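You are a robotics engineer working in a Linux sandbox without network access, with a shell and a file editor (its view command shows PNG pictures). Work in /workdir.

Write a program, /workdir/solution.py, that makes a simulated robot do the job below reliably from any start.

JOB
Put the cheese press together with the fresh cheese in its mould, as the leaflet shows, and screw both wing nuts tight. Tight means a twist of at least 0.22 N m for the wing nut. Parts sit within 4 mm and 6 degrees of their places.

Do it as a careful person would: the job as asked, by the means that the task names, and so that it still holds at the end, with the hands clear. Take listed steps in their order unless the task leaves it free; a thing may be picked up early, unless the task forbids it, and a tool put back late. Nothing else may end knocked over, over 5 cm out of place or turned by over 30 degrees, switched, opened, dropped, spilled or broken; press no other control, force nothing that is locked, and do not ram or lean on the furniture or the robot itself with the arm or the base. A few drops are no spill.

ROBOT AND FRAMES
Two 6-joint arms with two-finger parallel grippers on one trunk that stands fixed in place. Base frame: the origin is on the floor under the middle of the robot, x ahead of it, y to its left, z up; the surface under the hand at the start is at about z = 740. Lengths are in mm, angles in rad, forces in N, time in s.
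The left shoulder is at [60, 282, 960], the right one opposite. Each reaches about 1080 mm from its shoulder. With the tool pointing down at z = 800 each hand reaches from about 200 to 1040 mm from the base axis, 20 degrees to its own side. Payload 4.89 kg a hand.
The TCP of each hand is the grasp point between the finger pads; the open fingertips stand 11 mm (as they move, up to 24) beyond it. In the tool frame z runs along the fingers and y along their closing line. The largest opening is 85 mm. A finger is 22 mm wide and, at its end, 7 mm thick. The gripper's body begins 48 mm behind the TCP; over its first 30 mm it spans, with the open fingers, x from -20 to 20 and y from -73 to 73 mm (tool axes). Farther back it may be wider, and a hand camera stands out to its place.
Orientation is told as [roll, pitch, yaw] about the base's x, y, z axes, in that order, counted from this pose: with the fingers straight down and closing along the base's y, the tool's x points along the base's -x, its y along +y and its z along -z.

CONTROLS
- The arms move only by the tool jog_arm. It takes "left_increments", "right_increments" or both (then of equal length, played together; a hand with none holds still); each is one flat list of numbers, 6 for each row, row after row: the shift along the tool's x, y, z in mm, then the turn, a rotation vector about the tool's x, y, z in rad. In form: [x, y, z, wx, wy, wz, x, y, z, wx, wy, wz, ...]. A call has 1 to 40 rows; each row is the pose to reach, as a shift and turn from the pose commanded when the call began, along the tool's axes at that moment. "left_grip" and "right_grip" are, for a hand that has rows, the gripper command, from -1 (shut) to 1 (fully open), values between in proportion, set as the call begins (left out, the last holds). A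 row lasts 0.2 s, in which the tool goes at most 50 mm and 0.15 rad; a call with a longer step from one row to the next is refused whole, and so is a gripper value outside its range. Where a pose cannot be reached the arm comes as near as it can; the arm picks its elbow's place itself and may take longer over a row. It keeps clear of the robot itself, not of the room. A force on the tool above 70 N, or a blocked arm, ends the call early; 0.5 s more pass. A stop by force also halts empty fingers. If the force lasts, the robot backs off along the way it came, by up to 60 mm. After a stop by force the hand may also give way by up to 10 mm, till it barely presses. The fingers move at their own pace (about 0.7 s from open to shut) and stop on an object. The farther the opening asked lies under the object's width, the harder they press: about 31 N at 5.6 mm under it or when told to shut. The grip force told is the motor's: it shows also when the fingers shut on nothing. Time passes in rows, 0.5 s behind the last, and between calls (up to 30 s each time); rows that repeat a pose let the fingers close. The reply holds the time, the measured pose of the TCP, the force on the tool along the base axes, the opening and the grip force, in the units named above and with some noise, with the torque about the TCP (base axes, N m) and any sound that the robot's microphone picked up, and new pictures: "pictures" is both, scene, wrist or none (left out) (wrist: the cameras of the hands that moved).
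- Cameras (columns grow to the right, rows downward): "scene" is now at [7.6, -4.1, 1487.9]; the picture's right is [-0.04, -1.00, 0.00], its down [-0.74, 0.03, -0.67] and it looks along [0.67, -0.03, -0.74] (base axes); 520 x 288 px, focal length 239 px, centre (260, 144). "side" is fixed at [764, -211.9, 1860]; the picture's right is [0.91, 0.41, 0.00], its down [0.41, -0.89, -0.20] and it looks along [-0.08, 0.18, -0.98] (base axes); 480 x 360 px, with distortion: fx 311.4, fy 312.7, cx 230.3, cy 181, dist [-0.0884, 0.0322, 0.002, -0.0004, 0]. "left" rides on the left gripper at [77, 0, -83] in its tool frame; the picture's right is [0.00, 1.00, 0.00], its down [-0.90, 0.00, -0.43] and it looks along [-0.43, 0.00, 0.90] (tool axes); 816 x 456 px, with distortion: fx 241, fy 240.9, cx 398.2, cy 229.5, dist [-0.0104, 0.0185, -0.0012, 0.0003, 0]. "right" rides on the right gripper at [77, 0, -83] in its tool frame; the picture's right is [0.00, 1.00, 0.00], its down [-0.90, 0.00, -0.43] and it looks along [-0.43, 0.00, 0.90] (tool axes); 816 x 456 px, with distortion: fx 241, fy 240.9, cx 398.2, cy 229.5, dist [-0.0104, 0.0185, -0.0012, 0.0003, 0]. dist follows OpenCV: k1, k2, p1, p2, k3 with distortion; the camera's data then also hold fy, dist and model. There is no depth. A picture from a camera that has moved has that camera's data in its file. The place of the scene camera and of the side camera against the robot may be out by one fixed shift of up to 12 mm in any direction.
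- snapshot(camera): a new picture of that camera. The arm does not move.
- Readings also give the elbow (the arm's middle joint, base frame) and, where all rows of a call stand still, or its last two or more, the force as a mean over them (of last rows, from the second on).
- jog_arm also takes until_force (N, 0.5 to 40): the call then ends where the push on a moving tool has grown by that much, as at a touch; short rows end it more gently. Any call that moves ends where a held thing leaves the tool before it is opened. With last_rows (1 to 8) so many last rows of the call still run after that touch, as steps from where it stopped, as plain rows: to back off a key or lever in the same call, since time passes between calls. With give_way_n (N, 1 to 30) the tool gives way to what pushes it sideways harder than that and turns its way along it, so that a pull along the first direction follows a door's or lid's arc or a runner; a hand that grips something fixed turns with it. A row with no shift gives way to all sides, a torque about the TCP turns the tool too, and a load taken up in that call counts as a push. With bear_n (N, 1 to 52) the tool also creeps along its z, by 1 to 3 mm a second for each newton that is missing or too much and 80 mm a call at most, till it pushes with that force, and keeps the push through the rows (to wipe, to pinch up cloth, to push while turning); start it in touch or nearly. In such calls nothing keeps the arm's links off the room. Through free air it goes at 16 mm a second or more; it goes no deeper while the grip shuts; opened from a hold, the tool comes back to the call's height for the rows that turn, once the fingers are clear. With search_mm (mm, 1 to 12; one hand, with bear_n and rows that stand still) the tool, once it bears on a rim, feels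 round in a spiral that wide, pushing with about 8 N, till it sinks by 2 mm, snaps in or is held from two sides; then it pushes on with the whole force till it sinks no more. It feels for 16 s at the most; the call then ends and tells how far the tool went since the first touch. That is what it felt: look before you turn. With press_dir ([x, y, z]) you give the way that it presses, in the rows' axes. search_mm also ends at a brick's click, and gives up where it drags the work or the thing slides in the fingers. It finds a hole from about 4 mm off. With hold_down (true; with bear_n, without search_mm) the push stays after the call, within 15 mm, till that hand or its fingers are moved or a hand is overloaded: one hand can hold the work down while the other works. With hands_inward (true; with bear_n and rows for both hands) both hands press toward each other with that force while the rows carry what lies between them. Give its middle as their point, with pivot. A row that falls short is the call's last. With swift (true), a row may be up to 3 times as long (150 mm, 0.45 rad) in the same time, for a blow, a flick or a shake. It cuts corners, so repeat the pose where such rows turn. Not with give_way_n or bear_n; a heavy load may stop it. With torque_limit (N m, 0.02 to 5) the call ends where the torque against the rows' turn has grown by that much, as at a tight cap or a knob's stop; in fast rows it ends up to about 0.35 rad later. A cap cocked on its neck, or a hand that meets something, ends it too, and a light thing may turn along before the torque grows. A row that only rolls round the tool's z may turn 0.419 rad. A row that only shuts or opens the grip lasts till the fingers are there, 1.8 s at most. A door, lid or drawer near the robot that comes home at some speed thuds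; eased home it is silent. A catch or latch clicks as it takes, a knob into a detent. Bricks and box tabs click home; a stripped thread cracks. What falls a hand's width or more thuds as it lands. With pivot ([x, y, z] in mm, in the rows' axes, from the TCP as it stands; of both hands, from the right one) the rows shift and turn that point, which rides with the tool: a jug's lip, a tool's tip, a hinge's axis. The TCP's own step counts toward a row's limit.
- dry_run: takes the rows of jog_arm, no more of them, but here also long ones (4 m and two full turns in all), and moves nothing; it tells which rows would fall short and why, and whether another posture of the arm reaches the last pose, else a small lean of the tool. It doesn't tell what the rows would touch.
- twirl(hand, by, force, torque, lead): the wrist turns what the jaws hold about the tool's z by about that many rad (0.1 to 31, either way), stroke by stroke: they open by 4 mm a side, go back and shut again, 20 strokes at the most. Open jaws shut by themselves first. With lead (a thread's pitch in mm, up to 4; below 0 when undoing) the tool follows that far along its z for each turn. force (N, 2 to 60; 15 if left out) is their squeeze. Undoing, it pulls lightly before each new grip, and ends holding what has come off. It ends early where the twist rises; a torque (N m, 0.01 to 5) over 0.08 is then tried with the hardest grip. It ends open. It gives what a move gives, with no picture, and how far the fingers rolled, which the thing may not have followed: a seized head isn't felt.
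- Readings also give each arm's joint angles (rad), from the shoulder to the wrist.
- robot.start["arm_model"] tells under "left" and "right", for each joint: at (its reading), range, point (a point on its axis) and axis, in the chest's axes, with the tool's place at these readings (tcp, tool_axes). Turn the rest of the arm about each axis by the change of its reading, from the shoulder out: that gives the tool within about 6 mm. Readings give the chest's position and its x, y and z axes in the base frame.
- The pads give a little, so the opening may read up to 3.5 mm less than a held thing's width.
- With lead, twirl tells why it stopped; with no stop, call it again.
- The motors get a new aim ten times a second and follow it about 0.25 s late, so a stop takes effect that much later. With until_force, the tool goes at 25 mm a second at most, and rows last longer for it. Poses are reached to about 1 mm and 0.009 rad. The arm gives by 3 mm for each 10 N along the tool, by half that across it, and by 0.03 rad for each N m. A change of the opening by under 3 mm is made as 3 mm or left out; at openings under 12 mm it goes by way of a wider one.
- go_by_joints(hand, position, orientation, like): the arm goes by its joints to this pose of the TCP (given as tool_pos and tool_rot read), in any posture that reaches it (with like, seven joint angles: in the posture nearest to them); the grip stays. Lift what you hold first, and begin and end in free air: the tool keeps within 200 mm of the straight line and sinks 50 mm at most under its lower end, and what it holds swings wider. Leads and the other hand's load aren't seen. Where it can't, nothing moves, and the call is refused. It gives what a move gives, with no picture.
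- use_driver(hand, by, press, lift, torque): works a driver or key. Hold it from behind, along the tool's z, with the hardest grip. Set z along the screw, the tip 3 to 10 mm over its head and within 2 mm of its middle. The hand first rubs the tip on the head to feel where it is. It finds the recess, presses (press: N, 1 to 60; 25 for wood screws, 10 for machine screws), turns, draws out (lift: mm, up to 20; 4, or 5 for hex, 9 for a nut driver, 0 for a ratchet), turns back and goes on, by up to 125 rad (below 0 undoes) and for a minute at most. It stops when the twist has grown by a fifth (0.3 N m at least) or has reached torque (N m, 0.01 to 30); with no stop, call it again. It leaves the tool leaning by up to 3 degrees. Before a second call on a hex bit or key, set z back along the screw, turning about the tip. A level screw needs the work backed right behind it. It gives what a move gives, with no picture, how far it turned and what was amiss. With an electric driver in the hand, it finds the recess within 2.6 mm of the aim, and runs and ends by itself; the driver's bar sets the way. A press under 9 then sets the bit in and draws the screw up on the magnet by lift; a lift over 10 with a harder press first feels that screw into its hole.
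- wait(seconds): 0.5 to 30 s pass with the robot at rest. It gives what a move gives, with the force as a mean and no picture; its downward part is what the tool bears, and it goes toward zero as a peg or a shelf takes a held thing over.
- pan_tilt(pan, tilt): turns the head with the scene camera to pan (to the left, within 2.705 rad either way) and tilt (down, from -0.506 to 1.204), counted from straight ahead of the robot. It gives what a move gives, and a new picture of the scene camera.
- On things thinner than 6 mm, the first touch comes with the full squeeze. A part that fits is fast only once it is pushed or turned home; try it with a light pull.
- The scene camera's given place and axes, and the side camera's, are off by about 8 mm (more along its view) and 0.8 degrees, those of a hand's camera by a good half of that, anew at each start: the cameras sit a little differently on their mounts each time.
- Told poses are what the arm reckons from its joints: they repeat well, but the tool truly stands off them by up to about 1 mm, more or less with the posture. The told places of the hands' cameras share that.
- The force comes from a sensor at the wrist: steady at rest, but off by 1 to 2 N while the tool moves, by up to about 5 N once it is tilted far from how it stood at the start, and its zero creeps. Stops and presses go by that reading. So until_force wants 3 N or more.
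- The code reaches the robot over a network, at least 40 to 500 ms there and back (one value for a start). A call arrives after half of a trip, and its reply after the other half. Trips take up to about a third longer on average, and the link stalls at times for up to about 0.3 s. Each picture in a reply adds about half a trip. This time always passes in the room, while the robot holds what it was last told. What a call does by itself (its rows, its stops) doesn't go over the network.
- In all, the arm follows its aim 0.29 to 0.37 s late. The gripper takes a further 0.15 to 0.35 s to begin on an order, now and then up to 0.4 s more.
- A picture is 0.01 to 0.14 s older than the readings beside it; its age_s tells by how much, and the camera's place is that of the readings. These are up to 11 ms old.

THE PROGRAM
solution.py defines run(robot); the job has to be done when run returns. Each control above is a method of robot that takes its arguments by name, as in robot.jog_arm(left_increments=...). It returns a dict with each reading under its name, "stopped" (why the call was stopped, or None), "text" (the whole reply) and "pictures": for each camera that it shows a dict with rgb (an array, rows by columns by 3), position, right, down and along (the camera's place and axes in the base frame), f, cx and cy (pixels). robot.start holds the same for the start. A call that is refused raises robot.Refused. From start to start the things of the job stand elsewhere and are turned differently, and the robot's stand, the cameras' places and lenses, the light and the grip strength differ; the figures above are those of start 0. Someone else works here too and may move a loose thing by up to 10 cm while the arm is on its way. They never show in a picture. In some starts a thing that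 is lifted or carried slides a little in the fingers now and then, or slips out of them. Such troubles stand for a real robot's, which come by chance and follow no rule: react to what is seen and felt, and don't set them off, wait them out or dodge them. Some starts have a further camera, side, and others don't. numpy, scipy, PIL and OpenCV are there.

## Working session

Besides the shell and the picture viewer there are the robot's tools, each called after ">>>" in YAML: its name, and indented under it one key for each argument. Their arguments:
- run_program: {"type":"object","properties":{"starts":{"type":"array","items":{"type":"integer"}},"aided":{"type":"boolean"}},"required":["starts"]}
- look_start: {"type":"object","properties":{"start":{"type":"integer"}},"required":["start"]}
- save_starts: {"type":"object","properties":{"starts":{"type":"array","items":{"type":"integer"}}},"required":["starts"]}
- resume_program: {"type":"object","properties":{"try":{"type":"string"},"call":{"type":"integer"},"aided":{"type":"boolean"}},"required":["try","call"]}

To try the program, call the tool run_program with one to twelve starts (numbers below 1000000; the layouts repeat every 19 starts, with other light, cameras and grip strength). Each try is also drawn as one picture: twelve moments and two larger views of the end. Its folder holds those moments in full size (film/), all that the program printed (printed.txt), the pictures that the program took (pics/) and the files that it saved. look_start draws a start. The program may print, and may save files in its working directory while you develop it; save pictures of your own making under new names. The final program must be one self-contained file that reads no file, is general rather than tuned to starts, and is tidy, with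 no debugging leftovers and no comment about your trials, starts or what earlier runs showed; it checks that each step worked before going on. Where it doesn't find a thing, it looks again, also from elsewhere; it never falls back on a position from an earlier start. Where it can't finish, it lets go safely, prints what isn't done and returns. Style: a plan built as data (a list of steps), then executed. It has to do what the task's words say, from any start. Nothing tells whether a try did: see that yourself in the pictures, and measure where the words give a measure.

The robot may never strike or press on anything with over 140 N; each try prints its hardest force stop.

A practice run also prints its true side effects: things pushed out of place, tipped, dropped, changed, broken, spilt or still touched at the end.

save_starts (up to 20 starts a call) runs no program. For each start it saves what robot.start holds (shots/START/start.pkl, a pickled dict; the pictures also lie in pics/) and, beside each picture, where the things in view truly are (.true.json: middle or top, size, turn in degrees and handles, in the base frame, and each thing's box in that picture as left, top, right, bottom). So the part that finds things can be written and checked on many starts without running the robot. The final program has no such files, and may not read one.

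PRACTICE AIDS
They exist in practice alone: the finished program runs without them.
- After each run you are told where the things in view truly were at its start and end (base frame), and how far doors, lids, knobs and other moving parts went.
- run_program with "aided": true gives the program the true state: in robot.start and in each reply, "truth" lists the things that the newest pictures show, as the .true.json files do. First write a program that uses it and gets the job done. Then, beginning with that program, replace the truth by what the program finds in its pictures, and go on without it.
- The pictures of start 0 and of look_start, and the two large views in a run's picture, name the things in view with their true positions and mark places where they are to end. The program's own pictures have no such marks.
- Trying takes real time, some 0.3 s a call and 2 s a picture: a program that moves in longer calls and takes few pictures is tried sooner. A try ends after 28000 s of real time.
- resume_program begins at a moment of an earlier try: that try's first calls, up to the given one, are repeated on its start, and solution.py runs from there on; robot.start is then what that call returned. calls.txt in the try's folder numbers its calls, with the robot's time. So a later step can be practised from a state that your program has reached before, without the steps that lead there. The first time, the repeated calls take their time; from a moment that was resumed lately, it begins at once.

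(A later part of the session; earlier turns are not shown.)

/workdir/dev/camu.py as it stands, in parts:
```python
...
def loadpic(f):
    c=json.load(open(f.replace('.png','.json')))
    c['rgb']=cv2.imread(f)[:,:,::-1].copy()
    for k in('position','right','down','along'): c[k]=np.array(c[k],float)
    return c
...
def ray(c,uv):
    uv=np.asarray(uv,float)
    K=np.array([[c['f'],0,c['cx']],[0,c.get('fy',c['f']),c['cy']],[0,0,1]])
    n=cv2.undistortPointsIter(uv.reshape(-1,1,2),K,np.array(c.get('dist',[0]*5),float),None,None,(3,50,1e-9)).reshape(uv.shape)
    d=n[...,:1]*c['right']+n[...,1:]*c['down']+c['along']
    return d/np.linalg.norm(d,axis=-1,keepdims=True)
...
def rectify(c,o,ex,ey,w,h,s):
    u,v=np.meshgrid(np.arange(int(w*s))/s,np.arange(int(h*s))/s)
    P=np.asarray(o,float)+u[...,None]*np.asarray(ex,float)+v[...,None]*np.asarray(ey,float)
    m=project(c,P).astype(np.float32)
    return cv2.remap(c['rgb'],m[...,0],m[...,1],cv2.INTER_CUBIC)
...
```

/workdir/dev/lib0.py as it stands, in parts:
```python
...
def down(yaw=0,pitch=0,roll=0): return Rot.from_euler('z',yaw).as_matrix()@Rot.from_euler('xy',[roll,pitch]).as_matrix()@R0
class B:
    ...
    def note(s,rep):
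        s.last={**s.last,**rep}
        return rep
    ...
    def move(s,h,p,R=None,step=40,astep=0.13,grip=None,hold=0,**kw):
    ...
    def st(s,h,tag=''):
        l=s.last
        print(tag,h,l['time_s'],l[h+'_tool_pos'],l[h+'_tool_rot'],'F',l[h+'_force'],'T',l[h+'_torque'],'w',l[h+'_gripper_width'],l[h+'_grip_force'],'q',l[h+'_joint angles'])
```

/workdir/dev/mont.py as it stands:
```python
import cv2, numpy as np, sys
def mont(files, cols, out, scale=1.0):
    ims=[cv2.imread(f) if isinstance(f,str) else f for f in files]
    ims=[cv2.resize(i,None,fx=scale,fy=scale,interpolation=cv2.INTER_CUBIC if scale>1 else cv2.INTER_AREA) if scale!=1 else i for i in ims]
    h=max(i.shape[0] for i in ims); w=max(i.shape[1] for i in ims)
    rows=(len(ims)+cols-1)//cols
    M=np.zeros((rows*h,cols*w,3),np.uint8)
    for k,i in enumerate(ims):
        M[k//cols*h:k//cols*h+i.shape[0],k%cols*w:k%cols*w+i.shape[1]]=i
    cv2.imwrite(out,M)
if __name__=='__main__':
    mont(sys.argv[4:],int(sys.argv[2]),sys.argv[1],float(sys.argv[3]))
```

View /workdir/v/a.png

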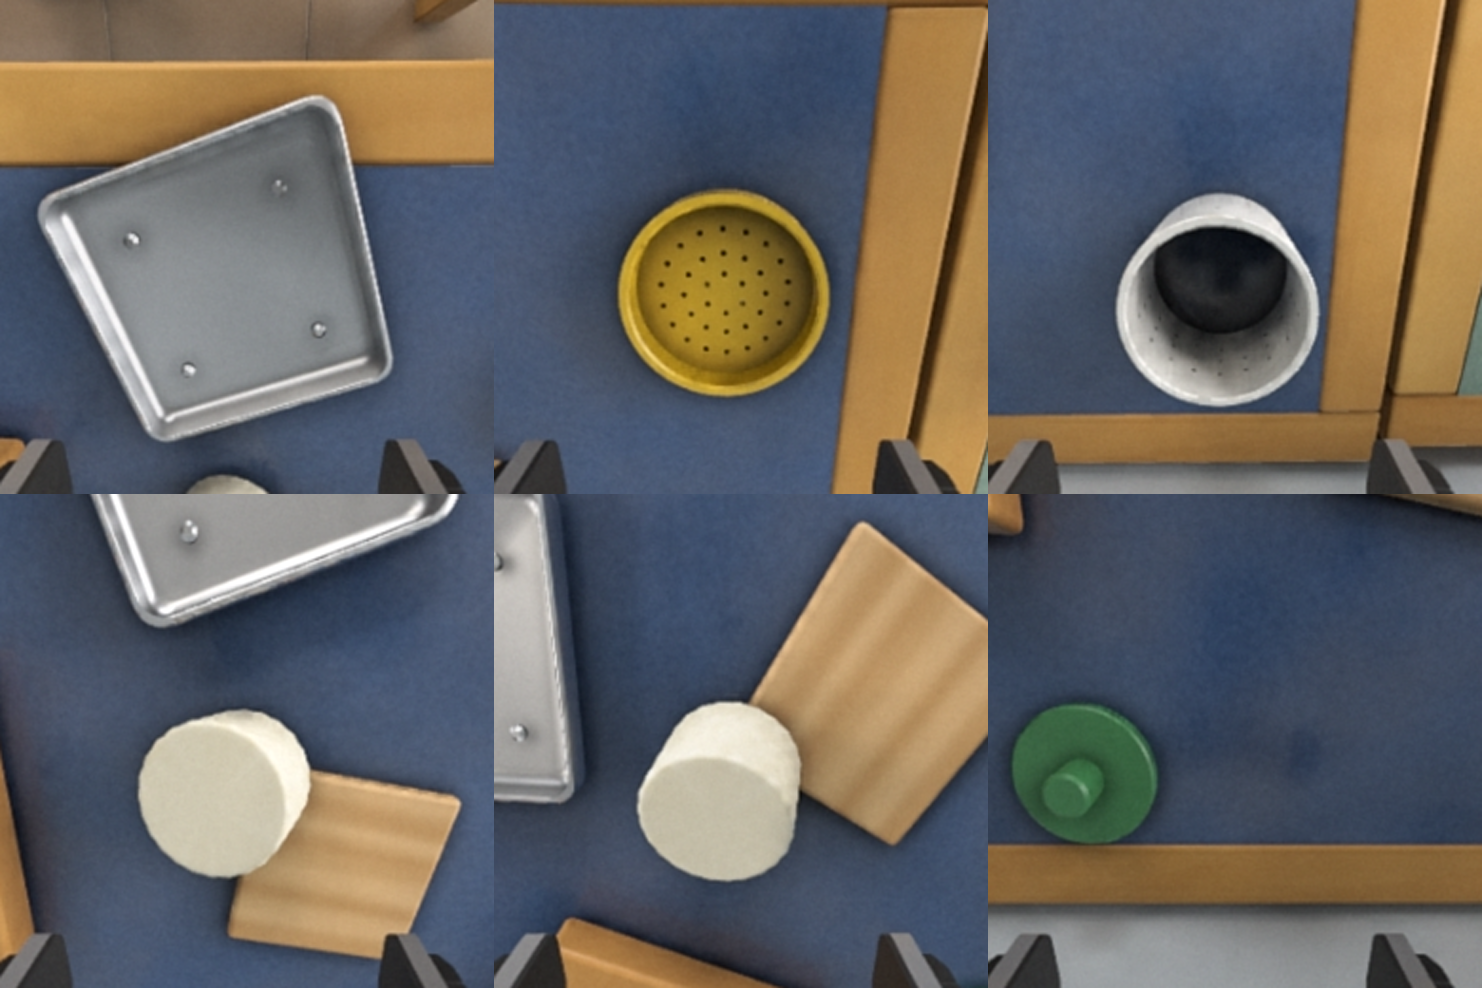

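View /workdir/v/b.png

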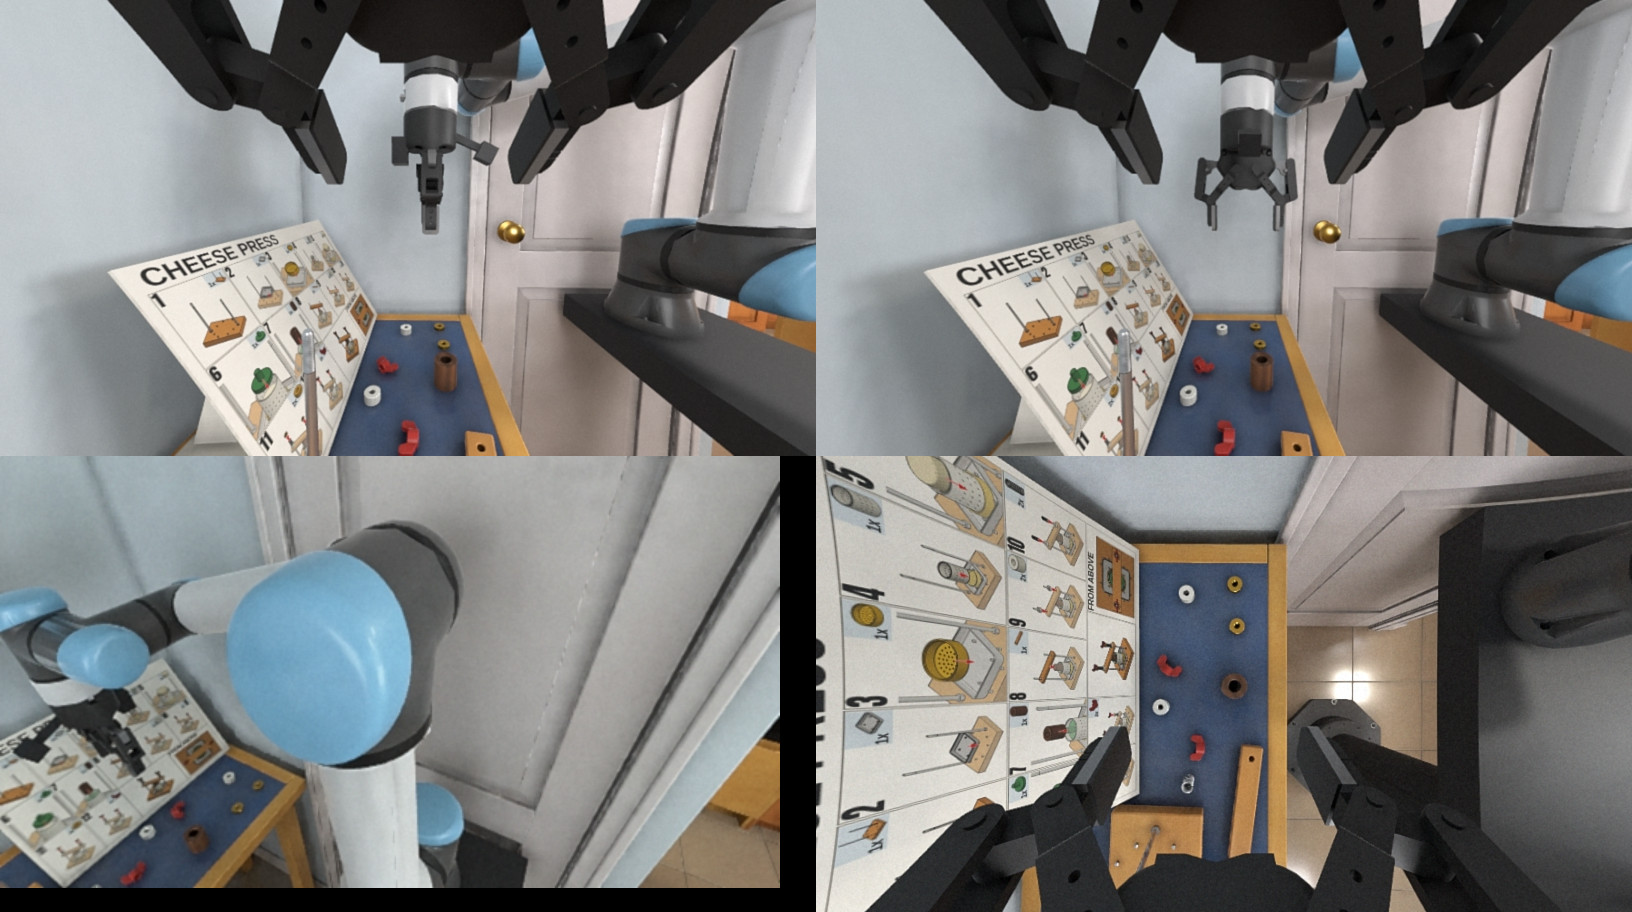

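```bash
cd /workdir; cat > dev/ba.py <<'E'
import pickle,cv2,numpy as np,itertools
from camu import *
from scipy.optimize import least_squares
from scipy.spatial.transform import Rotation as Rot
R0=np.diag([-1.,1,-1])
def axes(c): 
    M=np.c_[c['right'],c['down'],c['along']]; u,_,v=np.linalg.svd(M); return u@v
def corrected(c,x,y=None):
    M=axes(c); d=dict(c); d['position']=c['position']+M@x[:3]; M=M@Rot.from_rotvec(x[3:6]/1000).as_matrix()
    if y is not None:
        d['position']=d['position']+y[:3]; M=Rot.from_rotvec(y[3:6]/1000).as_matrix()@M
    d['right'],d['down'],d['along']=M.T; return d
def feats(c):
    g=cv2.cvtColor(c['rgb'],cv2.COLOR_RGB2GRAY)
    m=np.full(g.shape,255,np.uint8)
    cv2.fillPoly(m,[np.array([(20,456),(130,335),(280,255),(320,255),(320,380),(470,380),(470,255),(515,255),(670,335),(790,456)])],0)
    k,d=cv2.SIFT_create(contrastThreshold=0.02,enable_precise_upscale=True).detectAndCompute(g,m)
    return np.array([p.pt for p in k]),d
def matches(C):
    F=[feats(c) for c in C]; out=[]
    for i,j in itertools.combinations(range(len(C)),2):
        if np.linalg.norm(C[i]['position']-C[j]['position'])>300: continue
        mm=cv2.BFMatcher().knnMatch(F[i][1],F[j][1],k=2)
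        mm=[a for a,b in mm if a.distance<0.7*b.distance]
        if len(mm)<8: continue
        a=F[i][0][[m.queryIdx for m in mm]]; b=F[j][0][[m.trainIdx for m in mm]]
        ra=ray(C[i],a); rb=ray(C[j],b)
        e,dist=epi(C[i]['position'],ra,C[j]['position'],rb)
        ok=(abs(e)<12)&(dist>60)&(dist<700)
        if ok.sum()>5: out.append((i,j,ra[ok]@axes(C[i]),rb[ok]@axes(C[j])))
    return out
def epi(pa,ra,pb,rb):
    n=np.cross(ra,rb); nn=np.linalg.norm(n,axis=1); b=pb-pa
    ta=np.einsum('ij,ij->i',np.cross(b,rb),n)/nn**2; tb=np.einsum('ij,ij->i',np.cross(b,ra),n)/nn**2
    return (n@b)/nn/np.hypot(ta,tb)*241, np.minimum(ta,tb)
def solve(C,M,free=False):
    def res(x):
        D=[corrected(c,x[:6],x[6+6*k:12+6*k] if free else None) for k,c in enumerate(C)]
        r=[epi(D[i]['position'],a@axes(D[i]).T,D[j]['position'],b@axes(D[j]).T)[0] for i,j,a,b in M]
        if free: r.append(x[6:]*0.3)
        return np.concatenate(r)
    x=np.zeros(6+(6*len(C) if free else 0))
    for fs in(3,1,.3):
        s=least_squares(res,x,loss='cauchy',f_scale=fs); x=s.x
    return x,s.fun,s.jac
if __name__=='__main__':
    S=pickle.load(open('runs/005_start0/survey0.pkl','rb'))
    np.set_printoptions(precision=2,suppress=True,linewidth=150)
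    cal={}
    for h in('right','left'):
        SS=[s for s in S if s['hand']==h and s['tag']!='hand']
        for s in SS[:3]:
            Rt=Rot.from_euler('xyz',s['rot']).as_matrix()@R0; c=s['pic']
            print(Rt.T@(c['position']-s['pos']),Rt.T@c['along']*1000,Rt.T@c['right']*1000)
        C=[s['pic'] for s in SS]; M=matches(C)
        print(h,len(M),sum(len(m[2]) for m in M))
        x,r,J=solve(C,M); print(x,np.median(abs(r)),np.sqrt(np.diag(np.linalg.inv(J.T@J)))*.3); cal[h]=x
        M8=[m for m in M if m[1]<8]
        x,r,J=solve(C,M8); print(x,np.median(abs(r)),len(r))
        x,r,J=solve(C,M,True); print(x[:6],np.median(abs(r))); print(x[6:].reshape(-1,6))
    pickle.dump(cal,open('dev/cal0.pkl','wb'))
E
time python3 dev/ba.py
```

```text
[ 77.02   0.9  -83.03] [-428.83    1.6   903.38] [   0.23 1000.     -1.66]
[ 76.45   0.42 -83.71] [-430.56    1.35  902.58] [ -0.29 999.99  -1.57]
[ 76.1    0.21 -83.65] [-431.27    1.6   902.23] [  -0.08 1000.01   -1.8 ]
right 119 3940
[-0.31  1.21 -3.1  -1.32  6.33 -1.68] 0.20994276798801034 [0.05 0.09 0.11 0.21 0.13 0.18]
[-0.07  1.16 -3.18 -1.22  5.62 -0.69] 0.15889922358149064 2074
[-0.2   1.18 -3.19 -1.4   6.21 -2.5 ] 0.15873856647349727
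[[  0.02   0.07   0.14  -0.22  -0.26  -0.45]
 [  0.11   0.14   0.17  -0.06   0.22  -0.29]
 [ -0.03  -0.02   0.31  -0.45  -0.35   0.5 ]
 [  0.01  -0.12   0.05  -0.28  -0.79   1.83]
 [  0.61  -0.13   0.15   0.51   0.49   0.03]
 [ -0.09   0.07  -0.21  -0.52  -0.11  -0.32]
 [  0.25  -0.01  -0.21  -0.58   0.48   0.73]
 [  0.08  -0.12   0.16   0.52  -0.12   0.11]
 [ -0.3   -0.24  -0.09   0.17   0.02   1.72]
 [  2.69   0.1    1.7   -0.01  17.58   0.46]
 [ -0.35  -0.01  -0.04  -0.57   0.09  -0.23]
 [ -0.42   2.38   0.46 -13.15  -0.09 -10.28]
 [ -0.3   -0.13  -0.56  -0.18   0.02   0.06]
 [  0.01   0.12  -0.41   0.68  -0.02  -0.13]
 [  0.     0.04  -0.24   0.11  -0.08  -0.6 ]
 [ -0.     0.07  -0.42   0.08   0.    -0.08]
 [  0.02   0.11  -0.22  -0.06   0.08   0.12]
 [  0.07  -0.13   0.02   0.23   0.3    0.31]
 [  0.13  -0.11   0.2    0.36   0.18  -0.34]
 [ -0.1   -0.08   0.14   0.19  -0.56  -0.59]]
[ 76.3   -0.64 -81.76] [-427.02    1.19  904.24] [   0.47 1000.     -1.1 ]
[ 76.71  -0.04 -81.6 ] [-430.1     2.11  902.79] [  0.4  999.99  -2.03]
[ 77.06   0.03 -81.65] [-431.01    1.35  902.34] [  -1.2  1000.01   -2.  ]
left 80 1908
[ 5.53  0.07 -7.06 -1.91  3.22  0.83] 0.41038730668835466 [0.11 0.23 0.26 0.53 0.27 0.35]
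[ 5.77  0.62 -8.06 -0.09  2.85  0.86] 0.3181311507789669 1188
[ 5.27  0.98 -6.84 -0.03  3.16  3.02] 0.33000192510853366
[[  0.37   0.22  -0.06   0.37  -0.14   0.03]
 [ -0.05   0.55  -0.14  -0.92  -0.14   0.2 ]
 [  0.04   0.05   0.14   0.09  -0.31   0.13]
 [  0.19   0.07   0.11  -0.2    0.05   0.08]
 [ -0.56   0.41  -0.01  -0.24  -2.43  -0.36]
 [  0.4    0.01   0.29  -0.83   0.01  -0.44]
 [  0.16  -0.76  -0.1    0.68   0.17  -2.17]
 [  0.27  -0.18  -0.23   0.72   0.97   0.61]
 [  1.03  -0.18   0.18   0.21  -0.04   4.17]
 [ -3.11  16.38  -4.96 -82.85 -18.11  -0.63]
 [ -0.15  -0.83  -0.04   0.03  -0.01  -0.03]
 [ -0.17  -0.13   0.15  -0.09   0.02   0.27]
 [ 13.27  17.28   0.17   0.11   0.11  -0.01]
 [ -0.21   0.62  -0.73   0.01  -0.17  -0.21]
 [ -0.77   0.17  -0.07  -0.2    0.12   0.23]
 [  0.44   0.62   0.66   0.17   0.09  -0.02]
 [ -0.     0.    -0.     0.     0.     0.  ]
 [ -0.17  -2.06   0.03  -0.06   0.08   0.14]
 [ -0.22  -0.16   0.18   0.05   0.07   0.01]
 [ -0.09  -0.33  -0.44  -0.06  -0.14   0.03]]
real	2m28.318s
user	2m52.560s
sys	0m0.480s
```

```bash
cd /workdir; cat > dev/m1.py <<'E'
import pickle,cv2,numpy as np
from ba import *
from mont import mont
S=pickle.load(open('runs/005_start0/survey0.pkl','rb'))
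cal={'right':np.array([-0.2,1.18,-3.19,-1.4,6.2,-1.7]),'left':np.array([5.4,.5,-7,-1,3.2,1.5])}
C=[corrected(s['pic'],cal[s['hand']]) for s in S]
def ortho(i,c,z,yaw,w,h,s,grid=10):
    a=np.radians(yaw); ex=np.array([np.cos(a),np.sin(a),0]); ey=np.array([np.sin(a),-np.cos(a),0])
    o=np.r_[c,z]-ex*w/2-ey*h/2
    im=np.ascontiguousarray(rectify(C[i],o,ex,ey,w,h,s)[:,:,::-1])
    for gx in np.arange(-(w//2//grid)*grid,w/2,grid):
        for gy in np.arange(-(h//2//grid)*grid,h/2,grid):
            p=(int(round((gx+w/2)*s)),int(round((gy+h/2)*s)))
            cv2.drawMarker(im,p,(0,255,0) if gx and gy else (255,255,0),cv2.MARKER_CROSS,5)
    return im
if __name__=='__main__':
    mont([ortho(17,(656,26),762,-92,240,170,3.2),ortho(19,(656,26),762,-92,240,170,3.2),ortho(38,(656,26),762,-92,240,170,3.2),ortho(7,(506,-84),758,83,240,170,3.2)],2,'v/a.png')
    mont([ortho(8,(586,-186),751.5,87,56,50,9,5),ortho(9,(586,-186),751.5,87,56,50,9,5),ortho(12,(649,-256),754,0,56,50,9,5),ortho(16,(518,-394),748,0,56,50,9,5),ortho(14,(526,-291),786,0,56,50,9,5),ortho(17,(653,-59),977,0,56,50,9,5)],3,'v/b.png')
E
python3 dev/m1.py
```

```text
(no output)
```

View /workdir/v/a.png

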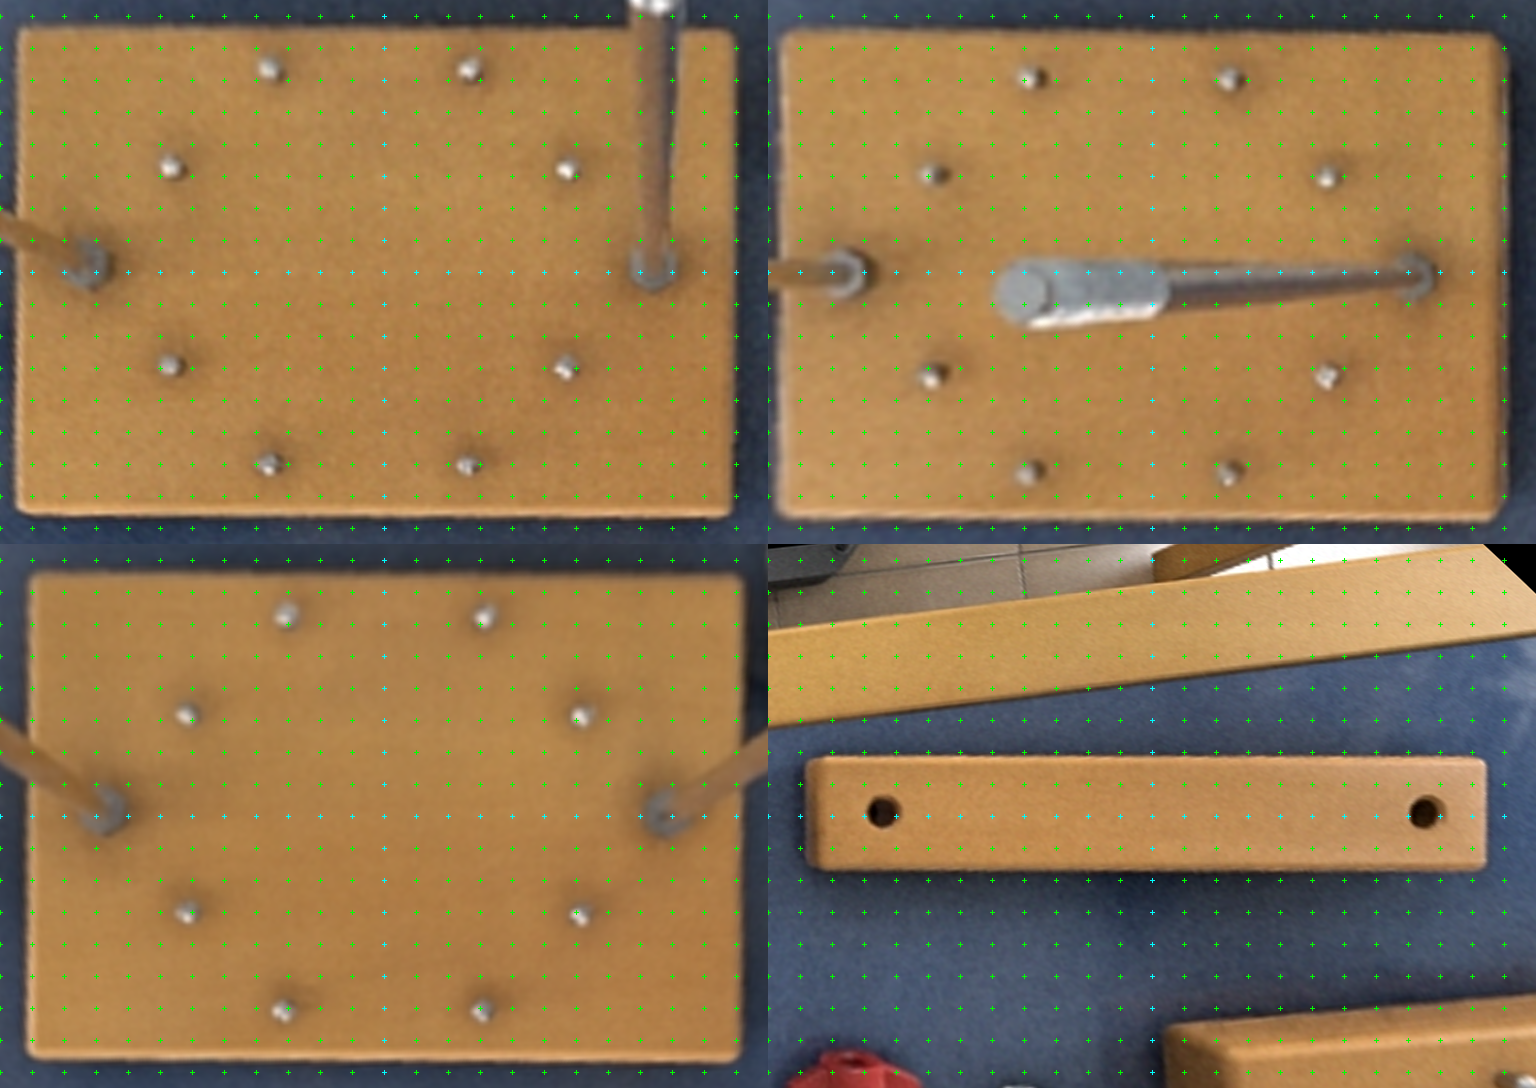

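View /workdir/v/b.png

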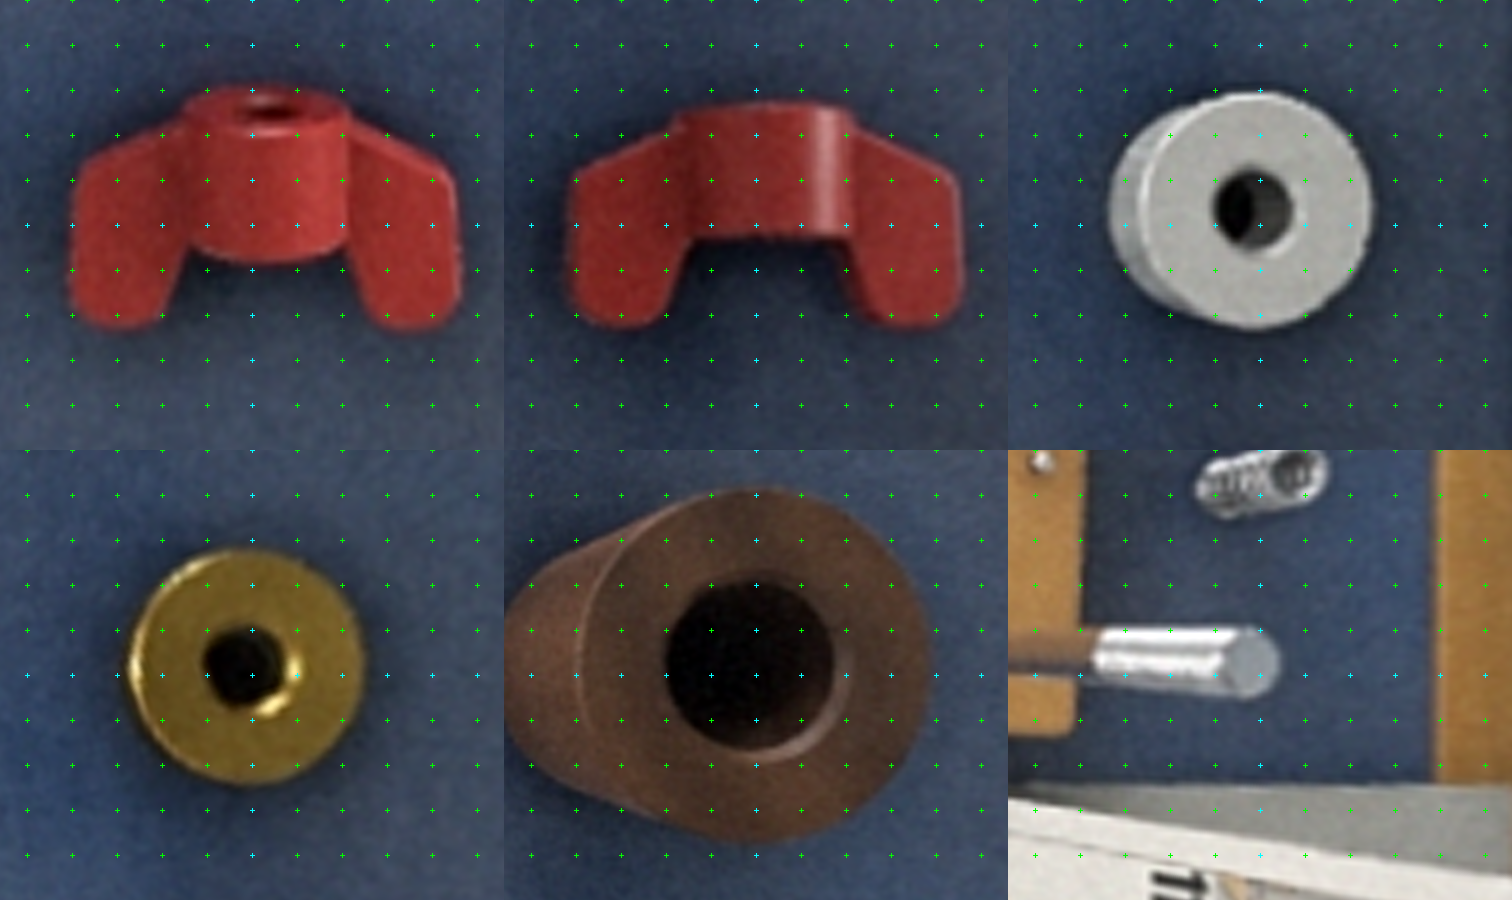

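```bash
cd /workdir; cat > dev/m2.py <<'E'
from m1 import *
import glob
np.set_printoptions(precision=1,suppress=True)
def o2(c,s=1.2):
    im=np.ascontiguousarray(rectify(c,[950,600,740],[0,-1,0],[-1,0,0],1300,620,s)[:,:,::-1])
    for y in range(-700,601,50):
        for x in range(350,951,50):
            cv2.drawMarker(im,(int((600-y)*s),int((950-x)*s)),(0,255,0) if x%100 or y%100 else (0,0,255),cv2.MARKER_CROSS,7)
    return im
mont([o2(C[0]),o2(C[20])],1,'v/a.png')
sc=loadpic('shots/0/pics/000_scene.png')
f=lambda u,v:(815-u,455-v)
print('knob',tri([C[40],sc],[f(511,231),(462,177)]))
print('leaf TL',tri([C[40],sc],[f(108,271),(276,62)]),'TR',tri([C[40],sc],[f(318,221),(385,61)]))
print('cam',tri([C[40],sc],[f(108,271),(276,62)]))
for uv in[(485,152),(498,150),(490,165),(473,155),(480,142),(391,137),(391,165),(407,165),(405,100),(456,100),(430,234)]:
    d=ray(C[40],f(*uv)); P=C[40]['position']+d*(-260-C[40]['position'][1])/d[1]; print(uv,P-[560,-260,1030])
for uv in[(420,133),(446,133),(420,158),(446,158),(378,190),(481,190),(384,160),(392,229),(467,229)]:
    d=ray(C[41],f(*uv)); yy=-260+(80 if uv[1]<159 else 0); P=C[41]['position']+d*(yy-C[41]['position'][1])/d[1]; print(uv,P-[560,-260,1030])
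E
python3 dev/m2.py
```

```text
knob [ 328.5 -534.7  976.1]
leaf TL [ 847.2 -106.  1008. ] TR [ 842.3 -529.5 1004. ]
cam [ 847.2 -106.  1008. ]
(485, 152) [-80.1   0.  101.7]
(498, 150) [-98.7   0.  104.7]
(490, 165) [-88.2   0.   83.4]
(473, 155) [-63.    0.   97.3]
(480, 142) [-72.3   0.  115.5]
(391, 137) [ 55.3   0.  121.3]
(391, 165) [55.5  0.  82.1]
(407, 165) [32.3  0.  82.3]
(405, 100) [ 35.4   0.  171.7]
(456, 100) [-36.2   0.  172.3]
(430, 234) [ -2.8   0.  -19. ]
(420, 133) [ 14.3  80.  107.7]
(446, 133) [-14.5  80.  108. ]
(420, 158) [14.1 80.  80.7]
(446, 158) [-15.1  80.   81. ]
(378, 190) [74.8  0.  45.8]
(481, 190) [-76.7   0.   47.2]
(384, 160) [65.6  0.  88.9]
(392, 229) [ 54.4   0.  -12.1]
(467, 229) [-58.1   0.  -11. ]
```

View /workdir/v/a.png

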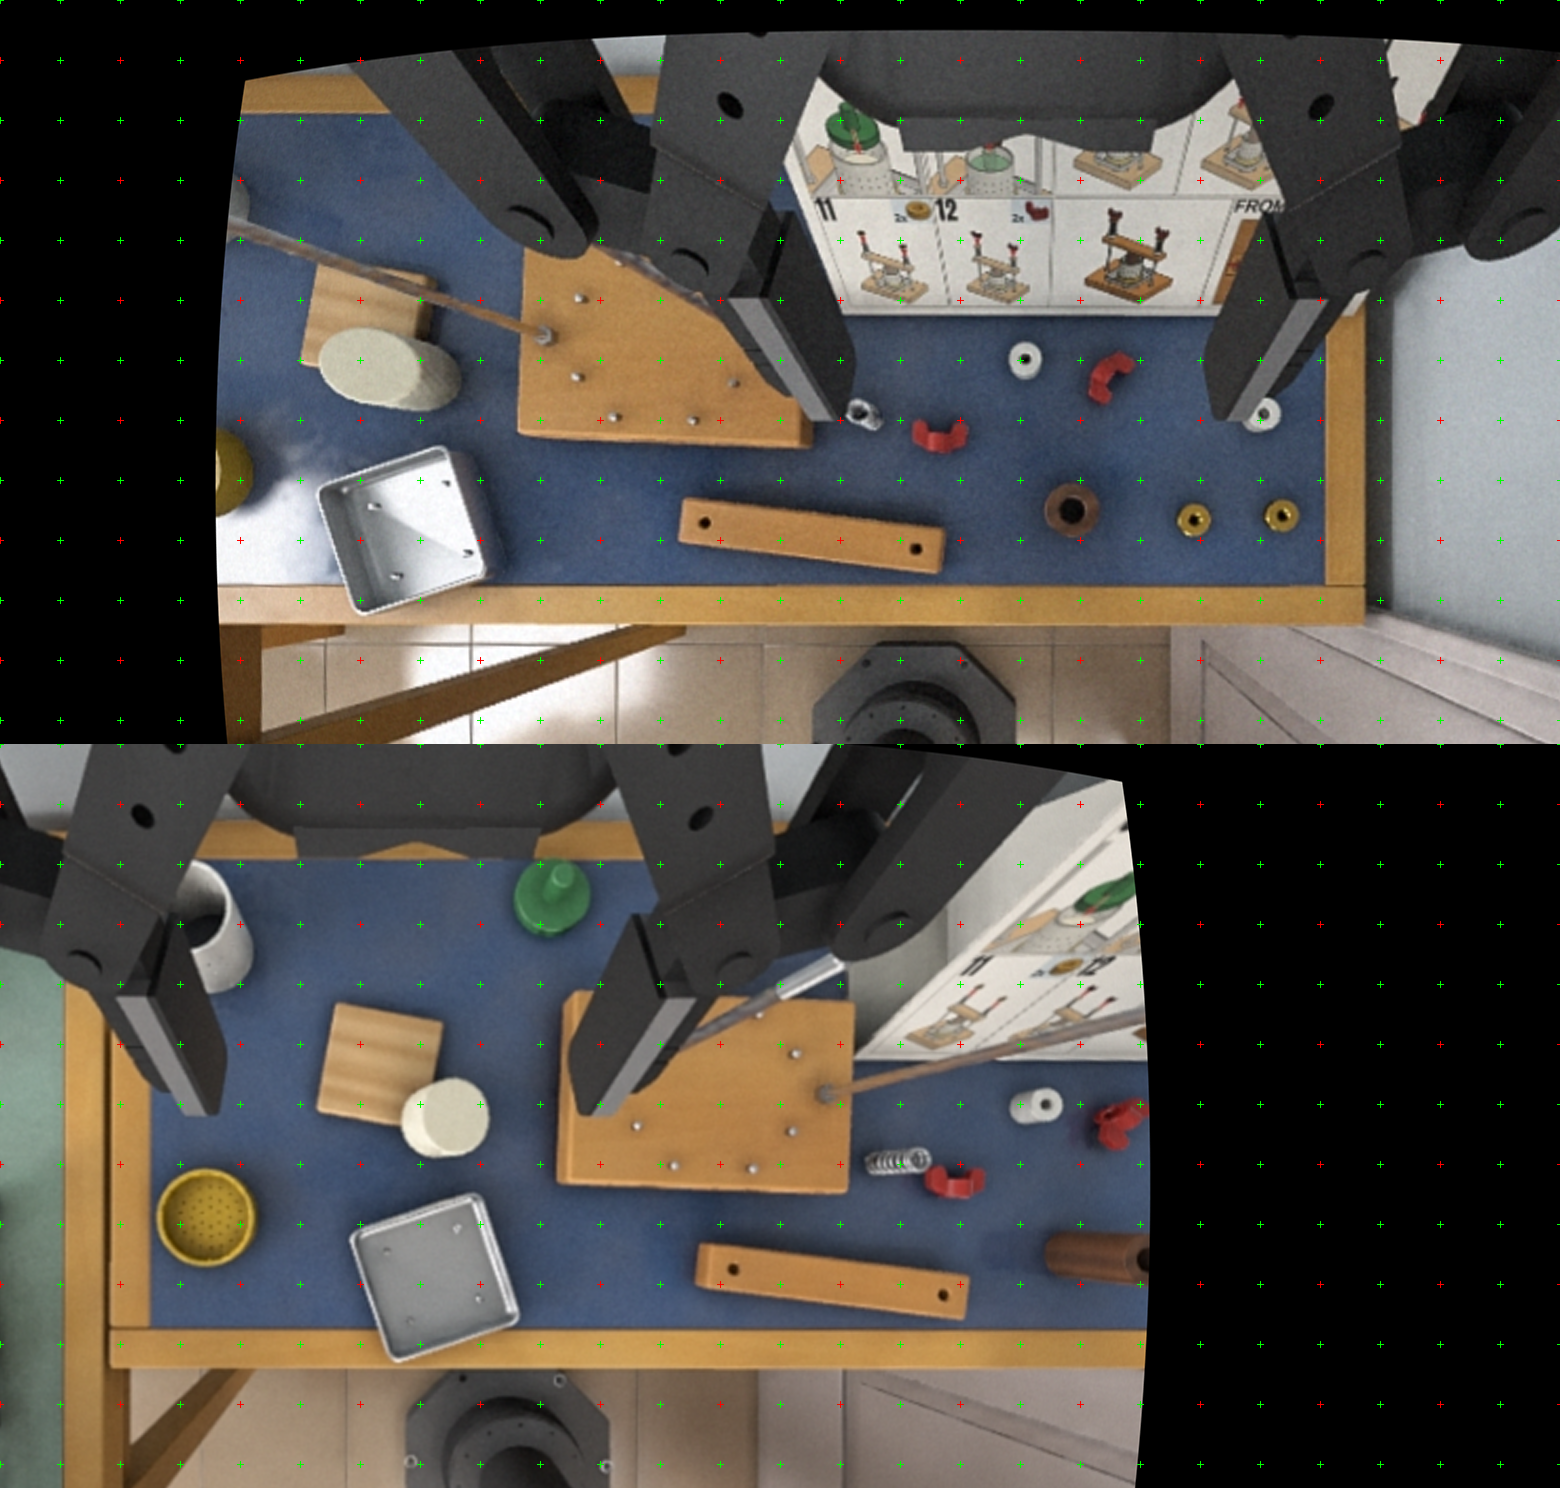

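```bash
cd /workdir
cat > dev/e3.py <<'E'
def run(robot):
    b=B(robot); h='right'
    b.move(h,[560,-250,900],down(0)); b.st(h,'mv')
    for i in range(3): b.note(robot.wait(seconds=.5)); b.st(h,'w')
    for d in (.2,.2,.2,-.2,-.2,-.2):
        b.note(robot.jog_arm(right_increments=[d,0,0,0,0,d/100])); b.st(h,'j%.1f'%d)
    b.note(robot.wait(seconds=.5)); b.st(h,'w')
    print(b.last['text'])
    for w in (85,60,40,20,5):
        b.move(h,[580,-380,775],down(1.57,0) ,grip=w/42.5-1,hold=3) if 0 else None
        b.move(h,[570,-235,775],down(0) ,grip=w/42.5-1,hold=3) if 0 else None
    b.move(h,[560,-250,1050],down(0)); b.move(h,[500,60,1050],down(0)); b.move(h,[500,90,850],down(0))
    for w in (85,60,40,20,5):
        b.move(h,[500,90,772],down(0),grip=w/42.5-1,hold=4)
        r=b.move(h,[500,90,745],down(0),step=1,until_force=3); b.st(h,'touch')
        b.note(robot.wait(seconds=.5)); b.st(h,'w')
    print(r['text'])
E
cat dev/lib0.py dev/e3.py > solution.py
```

```text
(no output)
```

>>> run_program:
  starts: [0]
  aided: true

```text
start 0: the program ran to its end; ended at 53 s after 29 calls; force stops 0; side effects: none; picture: runs/006_start0/film.png
truly, at the start (base frame, mm): cheese press base middle [656.0, 26.0, 858.0], turned -92.0 degrees; whey tray middle [510.0, 240.0, 750.0], turned 108.0 degrees; mould strainer middle [557.0, 424.0, 749.0], turned 1.0 degrees; cheese mould middle [779.0, 424.0, 772.0], turned -50.0 degrees; fresh cheese middle [634.0, 234.0, 768.0], turned 109.0 degrees; press follower middle [821.0, 142.0, 757.0], turned -160.0 degrees; pusher block middle [526.0, -291.0, 763.0], turned -12.0 degrees; press bar middle [506.0, -84.0, 749.0], turned 83.0 degrees; spring spacer middle [649.0, -256.0, 747.0], turned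 -176.0 degrees; press spring middle [602.0, -129.0, 759.0], turned -169.0 degrees; brass collar middle [518.0, -394.0, 744.0], turned -38.0 degrees; spring spacer middle [605.0, -449.0, 747.0], turned 38.0 degrees; press spring middle [787.0, -9.0, 759.0], turned 156.0 degrees; brass collar middle [522.0, -466.0, 744.0], turned -50.0 degrees; wing nut middle [586.0, -186.0, 749.0], turned 87.0 degrees; wing nut middle [636.0, -323.0, 749.0], turned -37.0 degrees
truly, at the end (base frame, mm): cheese press base middle [656.0, 26.0, 858.0], turned -92.0 degrees; whey tray middle [510.0, 240.0, 750.0], turned 108.0 degrees; mould strainer middle [557.0, 424.0, 749.0], turned 1.0 degrees; cheese mould middle [779.0, 424.0, 772.0], turned -50.0 degrees; fresh cheese middle [634.0, 234.0, 768.0], turned 109.0 degrees; press follower middle [821.0, 142.0, 757.0], turned -160.0 degrees; pusher block middle [526.0, -291.0, 763.0], turned -12.0 degrees; press bar middle [506.0, -84.0, 749.0], turned 83.0 degrees; spring spacer middle [649.0, -256.0, 747.0], turned -176.0 degrees; press spring middle [602.0, -129.0, 759.0], turned -169.0 degrees; brass collar middle [518.0, -394.0, 744.0], turned -38.0 degrees; spring spacer middle [605.0, -449.0, 747.0], turned 38.0 degrees; press spring middle [787.0, -9.0, 759.0], turned 156.0 degrees; brass collar middle [522.0, -466.0, 744.0], turned -50.0 degrees; wing nut middle [586.0, -186.0, 749.0], turned 87.0 degrees; wing nut middle [636.0, -323.0, 749.0], turned -37.0 degrees
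5, -0.002] F [0.0, 0.1, -0.1] T [-0.01, 0.0, 0.02] w 60.4 0.1 q [0.661, 0.726, 0.0, 1.63, 2.358, 1.576, 0.661]
stopped stopped in row 13 (right hand): the force on the tool changed by as much as was asked; the commanded pose now lies on the row's line, as far along as the tool got
touch right 39.8 [499.9, 90.7, 762.3] [-0.002, 0.003, 0.0] F [0.1, -1.0, 0.1] T [0.15, 0.02, 0.01] w 40.5 0.1 q [0.66, 0.723, 0.0, 1.621, 2.34, 1.571, 0.66]
w right 41.0 [499.9, 90.7, 762.3] [-0.003, 0.003, 0.0] F [0.3, -0.8, -0.4] T [0.11, 0.06, 0.0] w 40.5 0.1 q [0.66, 0.723, 0.0, 1.621, 2.339, 1.571, 0.66]
stopped stopped in row 10 (right hand): the force on the tool changed by as much as was asked; the commanded pose now lies on the row's line, as far along as the tool got
touch right 45.6 [500.0, 90.0, 763.9] [0.005, -0.003, 0.0] F [0.0, -0.7, 0.7] T [0.1, -0.01, 0.01] w 20.4 0.0 q [0.658, 0.717, 0.0, 1.632, 2.354, 1.569, 0.66]
w right 46.9 [500.0, 90.0, 763.9] [0.005, -0.005, 0.0] F [-0.2, -0.5, 0.5] T [0.07, -0.03, 0.02] w 20.4 0.1 q [0.658, 0.717, 0.0, 1.632, 2.356, 1.569, 0.66]
stopped stopped in row 11 (right hand): the force on the tool changed by as much as was asked; the commanded pose now lies on the row's line, as far along as the tool got
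touch right 51.7 [499.8, 90.1, 764.0] [-0.004, 0.004, 0.0] F [0.1, -0.1, 1.4] T [0.03, 0.01, 0.01] w 4.4 0.0 q [0.658, 0.721, 0.0, 1.621, 2.337, 1.571, 0.66]
w right 53.0 [499.8, 90.1, 764.0] [-0.004, 0.005, 0.0] F [0.0, 0.1, 1.3] T [-0.01, 0.01, 0.01] w 4.4 0.0 q [0.658, 0.721, 0.0, 1.621, 2.337, 1.571, 0.66]
time_s: 51.7
left_tool_pos: [698.4, 285.1, 1005.5]
left_tool_rot: [0.001, 0.0, 0.0]
left_force: [0.6, -0.7, -0.2]
left_torque: [0.09, 0.11, 0.0]
left_gripper_width: 85.2
left_grip_force: 0.1
left_joint angles: [0.002, 0.389, 0.0, 1.456, 1.843, 1.571, 0.0]
left_elbow: [221.1, 413.1, 1353.0]
right_tool_pos: [499.8, 90.1, 764.0]
right_tool_rot: [-0.004, 0.004, 0.0]
right_force: [0.1, -0.1, 1.4]
right_torque: [0.03, 0.01, 0.01]
right_gripper_width: 4.4
right_grip_force: 0.0
right_joint angles: [0.658, 0.721, 0.0, 1.621, 2.337, 1.571, 0.66]
right_elbow: [277.1, -243.1, 1280.1]
right joints allow a turn about the tool's z of: [2.269, -3.665]
chest position: [-0.1, 0.0, 959.9]
chest axes: [[1.0, 0.0, 0.0], [0.0, 1.0, 0.0], [0.0, 0.0, 1.0]]
head pan, tilt: [-0.044, 0.84]
stopped in row 11 (right hand): the force on the tool changed by as much as was asked; the commanded pose now lies on the row's line, as far along as the tool got
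```

```bash
cd /workdir; cut -c1-170 $(ls -d runs/* | tail -1)/printed.txt | head -24
```

```text
mv right 1.5 [560.1, -250.1, 900.1] [0.0, 0.001, 0.0] F [0.1, -1.6, 0.5] T [0.23, 0.01, 0.01] w 85.2 0.1 q [0.07, 0.227, 0.0, 1.977, 2.203, 1.571, 0.072]
w right 2.7 [560.2, -250.2, 900.2] [0.0, 0.001, 0.0] F [0.4, -1.4, 0.5] T [0.2, 0.04, 0.01] w 85.2 0.1 q [0.07, 0.225, 0.0, 1.979, 2.204, 1.571, 0.072]
w right 4.0 [560.2, -250.2, 900.2] [0.0, 0.001, 0.0] F [0.2, -1.5, 0.3] T [0.22, 0.02, 0.02] w 85.2 0.0 q [0.07, 0.225, 0.0, 1.979, 2.204, 1.571, 0.072]
w right 5.2 [560.2, -250.2, 900.2] [0.0, 0.001, 0.0] F [0.2, -1.3, 0.5] T [0.19, 0.03, 0.01] w 85.2 0.1 q [0.07, 0.225, 0.0, 1.979, 2.204, 1.571, 0.072]
j0.2 right 6.3 [560.2, -250.2, 900.2] [0.0, 0.001, 0.0] F [0.3, -1.4, 0.5] T [0.21, 0.04, 0.0] w 85.2 0.0 q [0.07, 0.225, 0.0, 1.979, 2.204, 1.571, 0.072]
j0.2 right 7.3 [560.2, -250.2, 900.2] [0.0, 0.001, 0.0] F [0.3, -1.4, 0.3] T [0.19, 0.03, 0.01] w 85.2 0.1 q [0.07, 0.225, 0.0, 1.979, 2.204, 1.571, 0.072]
j0.2 right 8.4 [560.2, -250.2, 900.2] [0.0, 0.001, 0.0] F [0.5, -1.5, 0.3] T [0.22, 0.07, 0.01] w 85.2 0.0 q [0.07, 0.225, 0.0, 1.979, 2.204, 1.571, 0.072]
j-0.2 right 9.4 [560.2, -250.2, 900.2] [0.0, 0.001, 0.0] F [0.2, -1.2, 0.5] T [0.16, 0.03, 0.01] w 85.2 0.0 q [0.07, 0.225, 0.0, 1.979, 2.204, 1.571, 0.072]
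j-0.2 right 10.4 [560.2, -250.2, 900.2] [0.0, 0.001, 0.0] F [0.3, -1.4, 0.4] T [0.2, 0.04, 0.0] w 85.2 0.1 q [0.07, 0.225, 0.0, 1.979, 2.204, 1.571, 0.072]
j-0.2 right 11.4 [560.2, -250.2, 900.2] [0.0, 0.001, 0.0] F [0.1, -1.4, 0.3] T [0.2, 0.01, 0.01] w 85.2 0.1 q [0.07, 0.225, 0.0, 1.979, 2.204, 1.571, 0.072]
w right 12.6 [560.2, -250.2, 900.2] [0.0, 0.001, 0.0] F [0.3, -1.5, 0.3] T [0.21, 0.03, 0.01] w 85.2 0.0 q [0.07, 0.225, 0.0, 1.979, 2.204, 1.571, 0.072]
time_s: 12.6
left_tool_pos: [698.5, 284.7, 1005.4]
left_tool_rot: [0.001, 0.0, 0.0]
left_force: [0.3, -0.4, 0.1]
left_mean force: [0.29, -0.25, 0.07]
left_torque: [0.06, 0.04, 0.0]
left_gripper_width: 85.2
left_grip_force: 0.0
left_joint angles: [0.002, 0.389, 0.0, 1.454, 1.843, 1.571, 0.002]
left_elbow: [221.1, 413.1, 1353.0]
right_tool_pos: [560.2, -250.2, 900.2]
right_tool_rot: [0.0, 0.001, 0.0]
right_force: [0.3, -1.5, 0.3]
```

```bash
cd /workdir; grep -E "^(touch|w )" runs/006_start0/printed.txt | cut -c1-120 | tail -10
```

```text
touch right 26.5 [500.2, 90.3, 750.7] [0.005, 0.003, 0.0] F [-0.2, -0.2, 1.0] T [0.0, -0.02, 0.01] w 85.2 0.2 q [0.656, 
w right 27.7 [500.3, 89.4, 750.7] [0.005, 0.003, 0.0] F [0.0, 0.0, 0.2] T [0.0, 0.01, 0.01] w 85.2 0.0 q [0.654, 0.738, 
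touch right 33.6 [499.5, 90.7, 758.6] [-0.003, -0.004, 0.0] F [0.0, -0.3, 0.4] T [0.02, -0.02, 0.01] w 60.4 0.1 q [0.661
w right 34.8 [499.4, 89.6, 758.8] [-0.003, -0.005, -0.002] F [0.0, 0.1, -0.1] T [-0.01, 0.0, 0.02] w 60.4 0.1 q [0.661, 
touch right 39.8 [499.9, 90.7, 762.3] [-0.002, 0.003, 0.0] F [0.1, -1.0, 0.1] T [0.15, 0.02, 0.01] w 40.5 0.1 q [0.66, 0
w right 41.0 [499.9, 90.7, 762.3] [-0.003, 0.003, 0.0] F [0.3, -0.8, -0.4] T [0.11, 0.06, 0.0] w 40.5 0.1 q [0.66, 0.723
touch right 45.6 [500.0, 90.0, 763.9] [0.005, -0.003, 0.0] F [0.0, -0.7, 0.7] T [0.1, -0.01, 0.01] w 20.4 0.0 q [0.658, 
w right 46.9 [500.0, 90.0, 763.9] [0.005, -0.005, 0.0] F [-0.2, -0.5, 0.5] T [0.07, -0.03, 0.02] w 20.4 0.1 q [0.658, 0.
touch right 51.7 [499.8, 90.1, 764.0] [-0.004, 0.004, 0.0] F [0.1, -0.1, 1.4] T [0.03, 0.01, 0.01] w 4.4 0.0 q [0.658, 0
w right 53.0 [499.8, 90.1, 764.0] [-0.004, 0.005, 0.0] F [0.0, 0.1, 1.3] T [-0.01, 0.01, 0.01] w 4.4 0.0 q [0.658, 0.721
```

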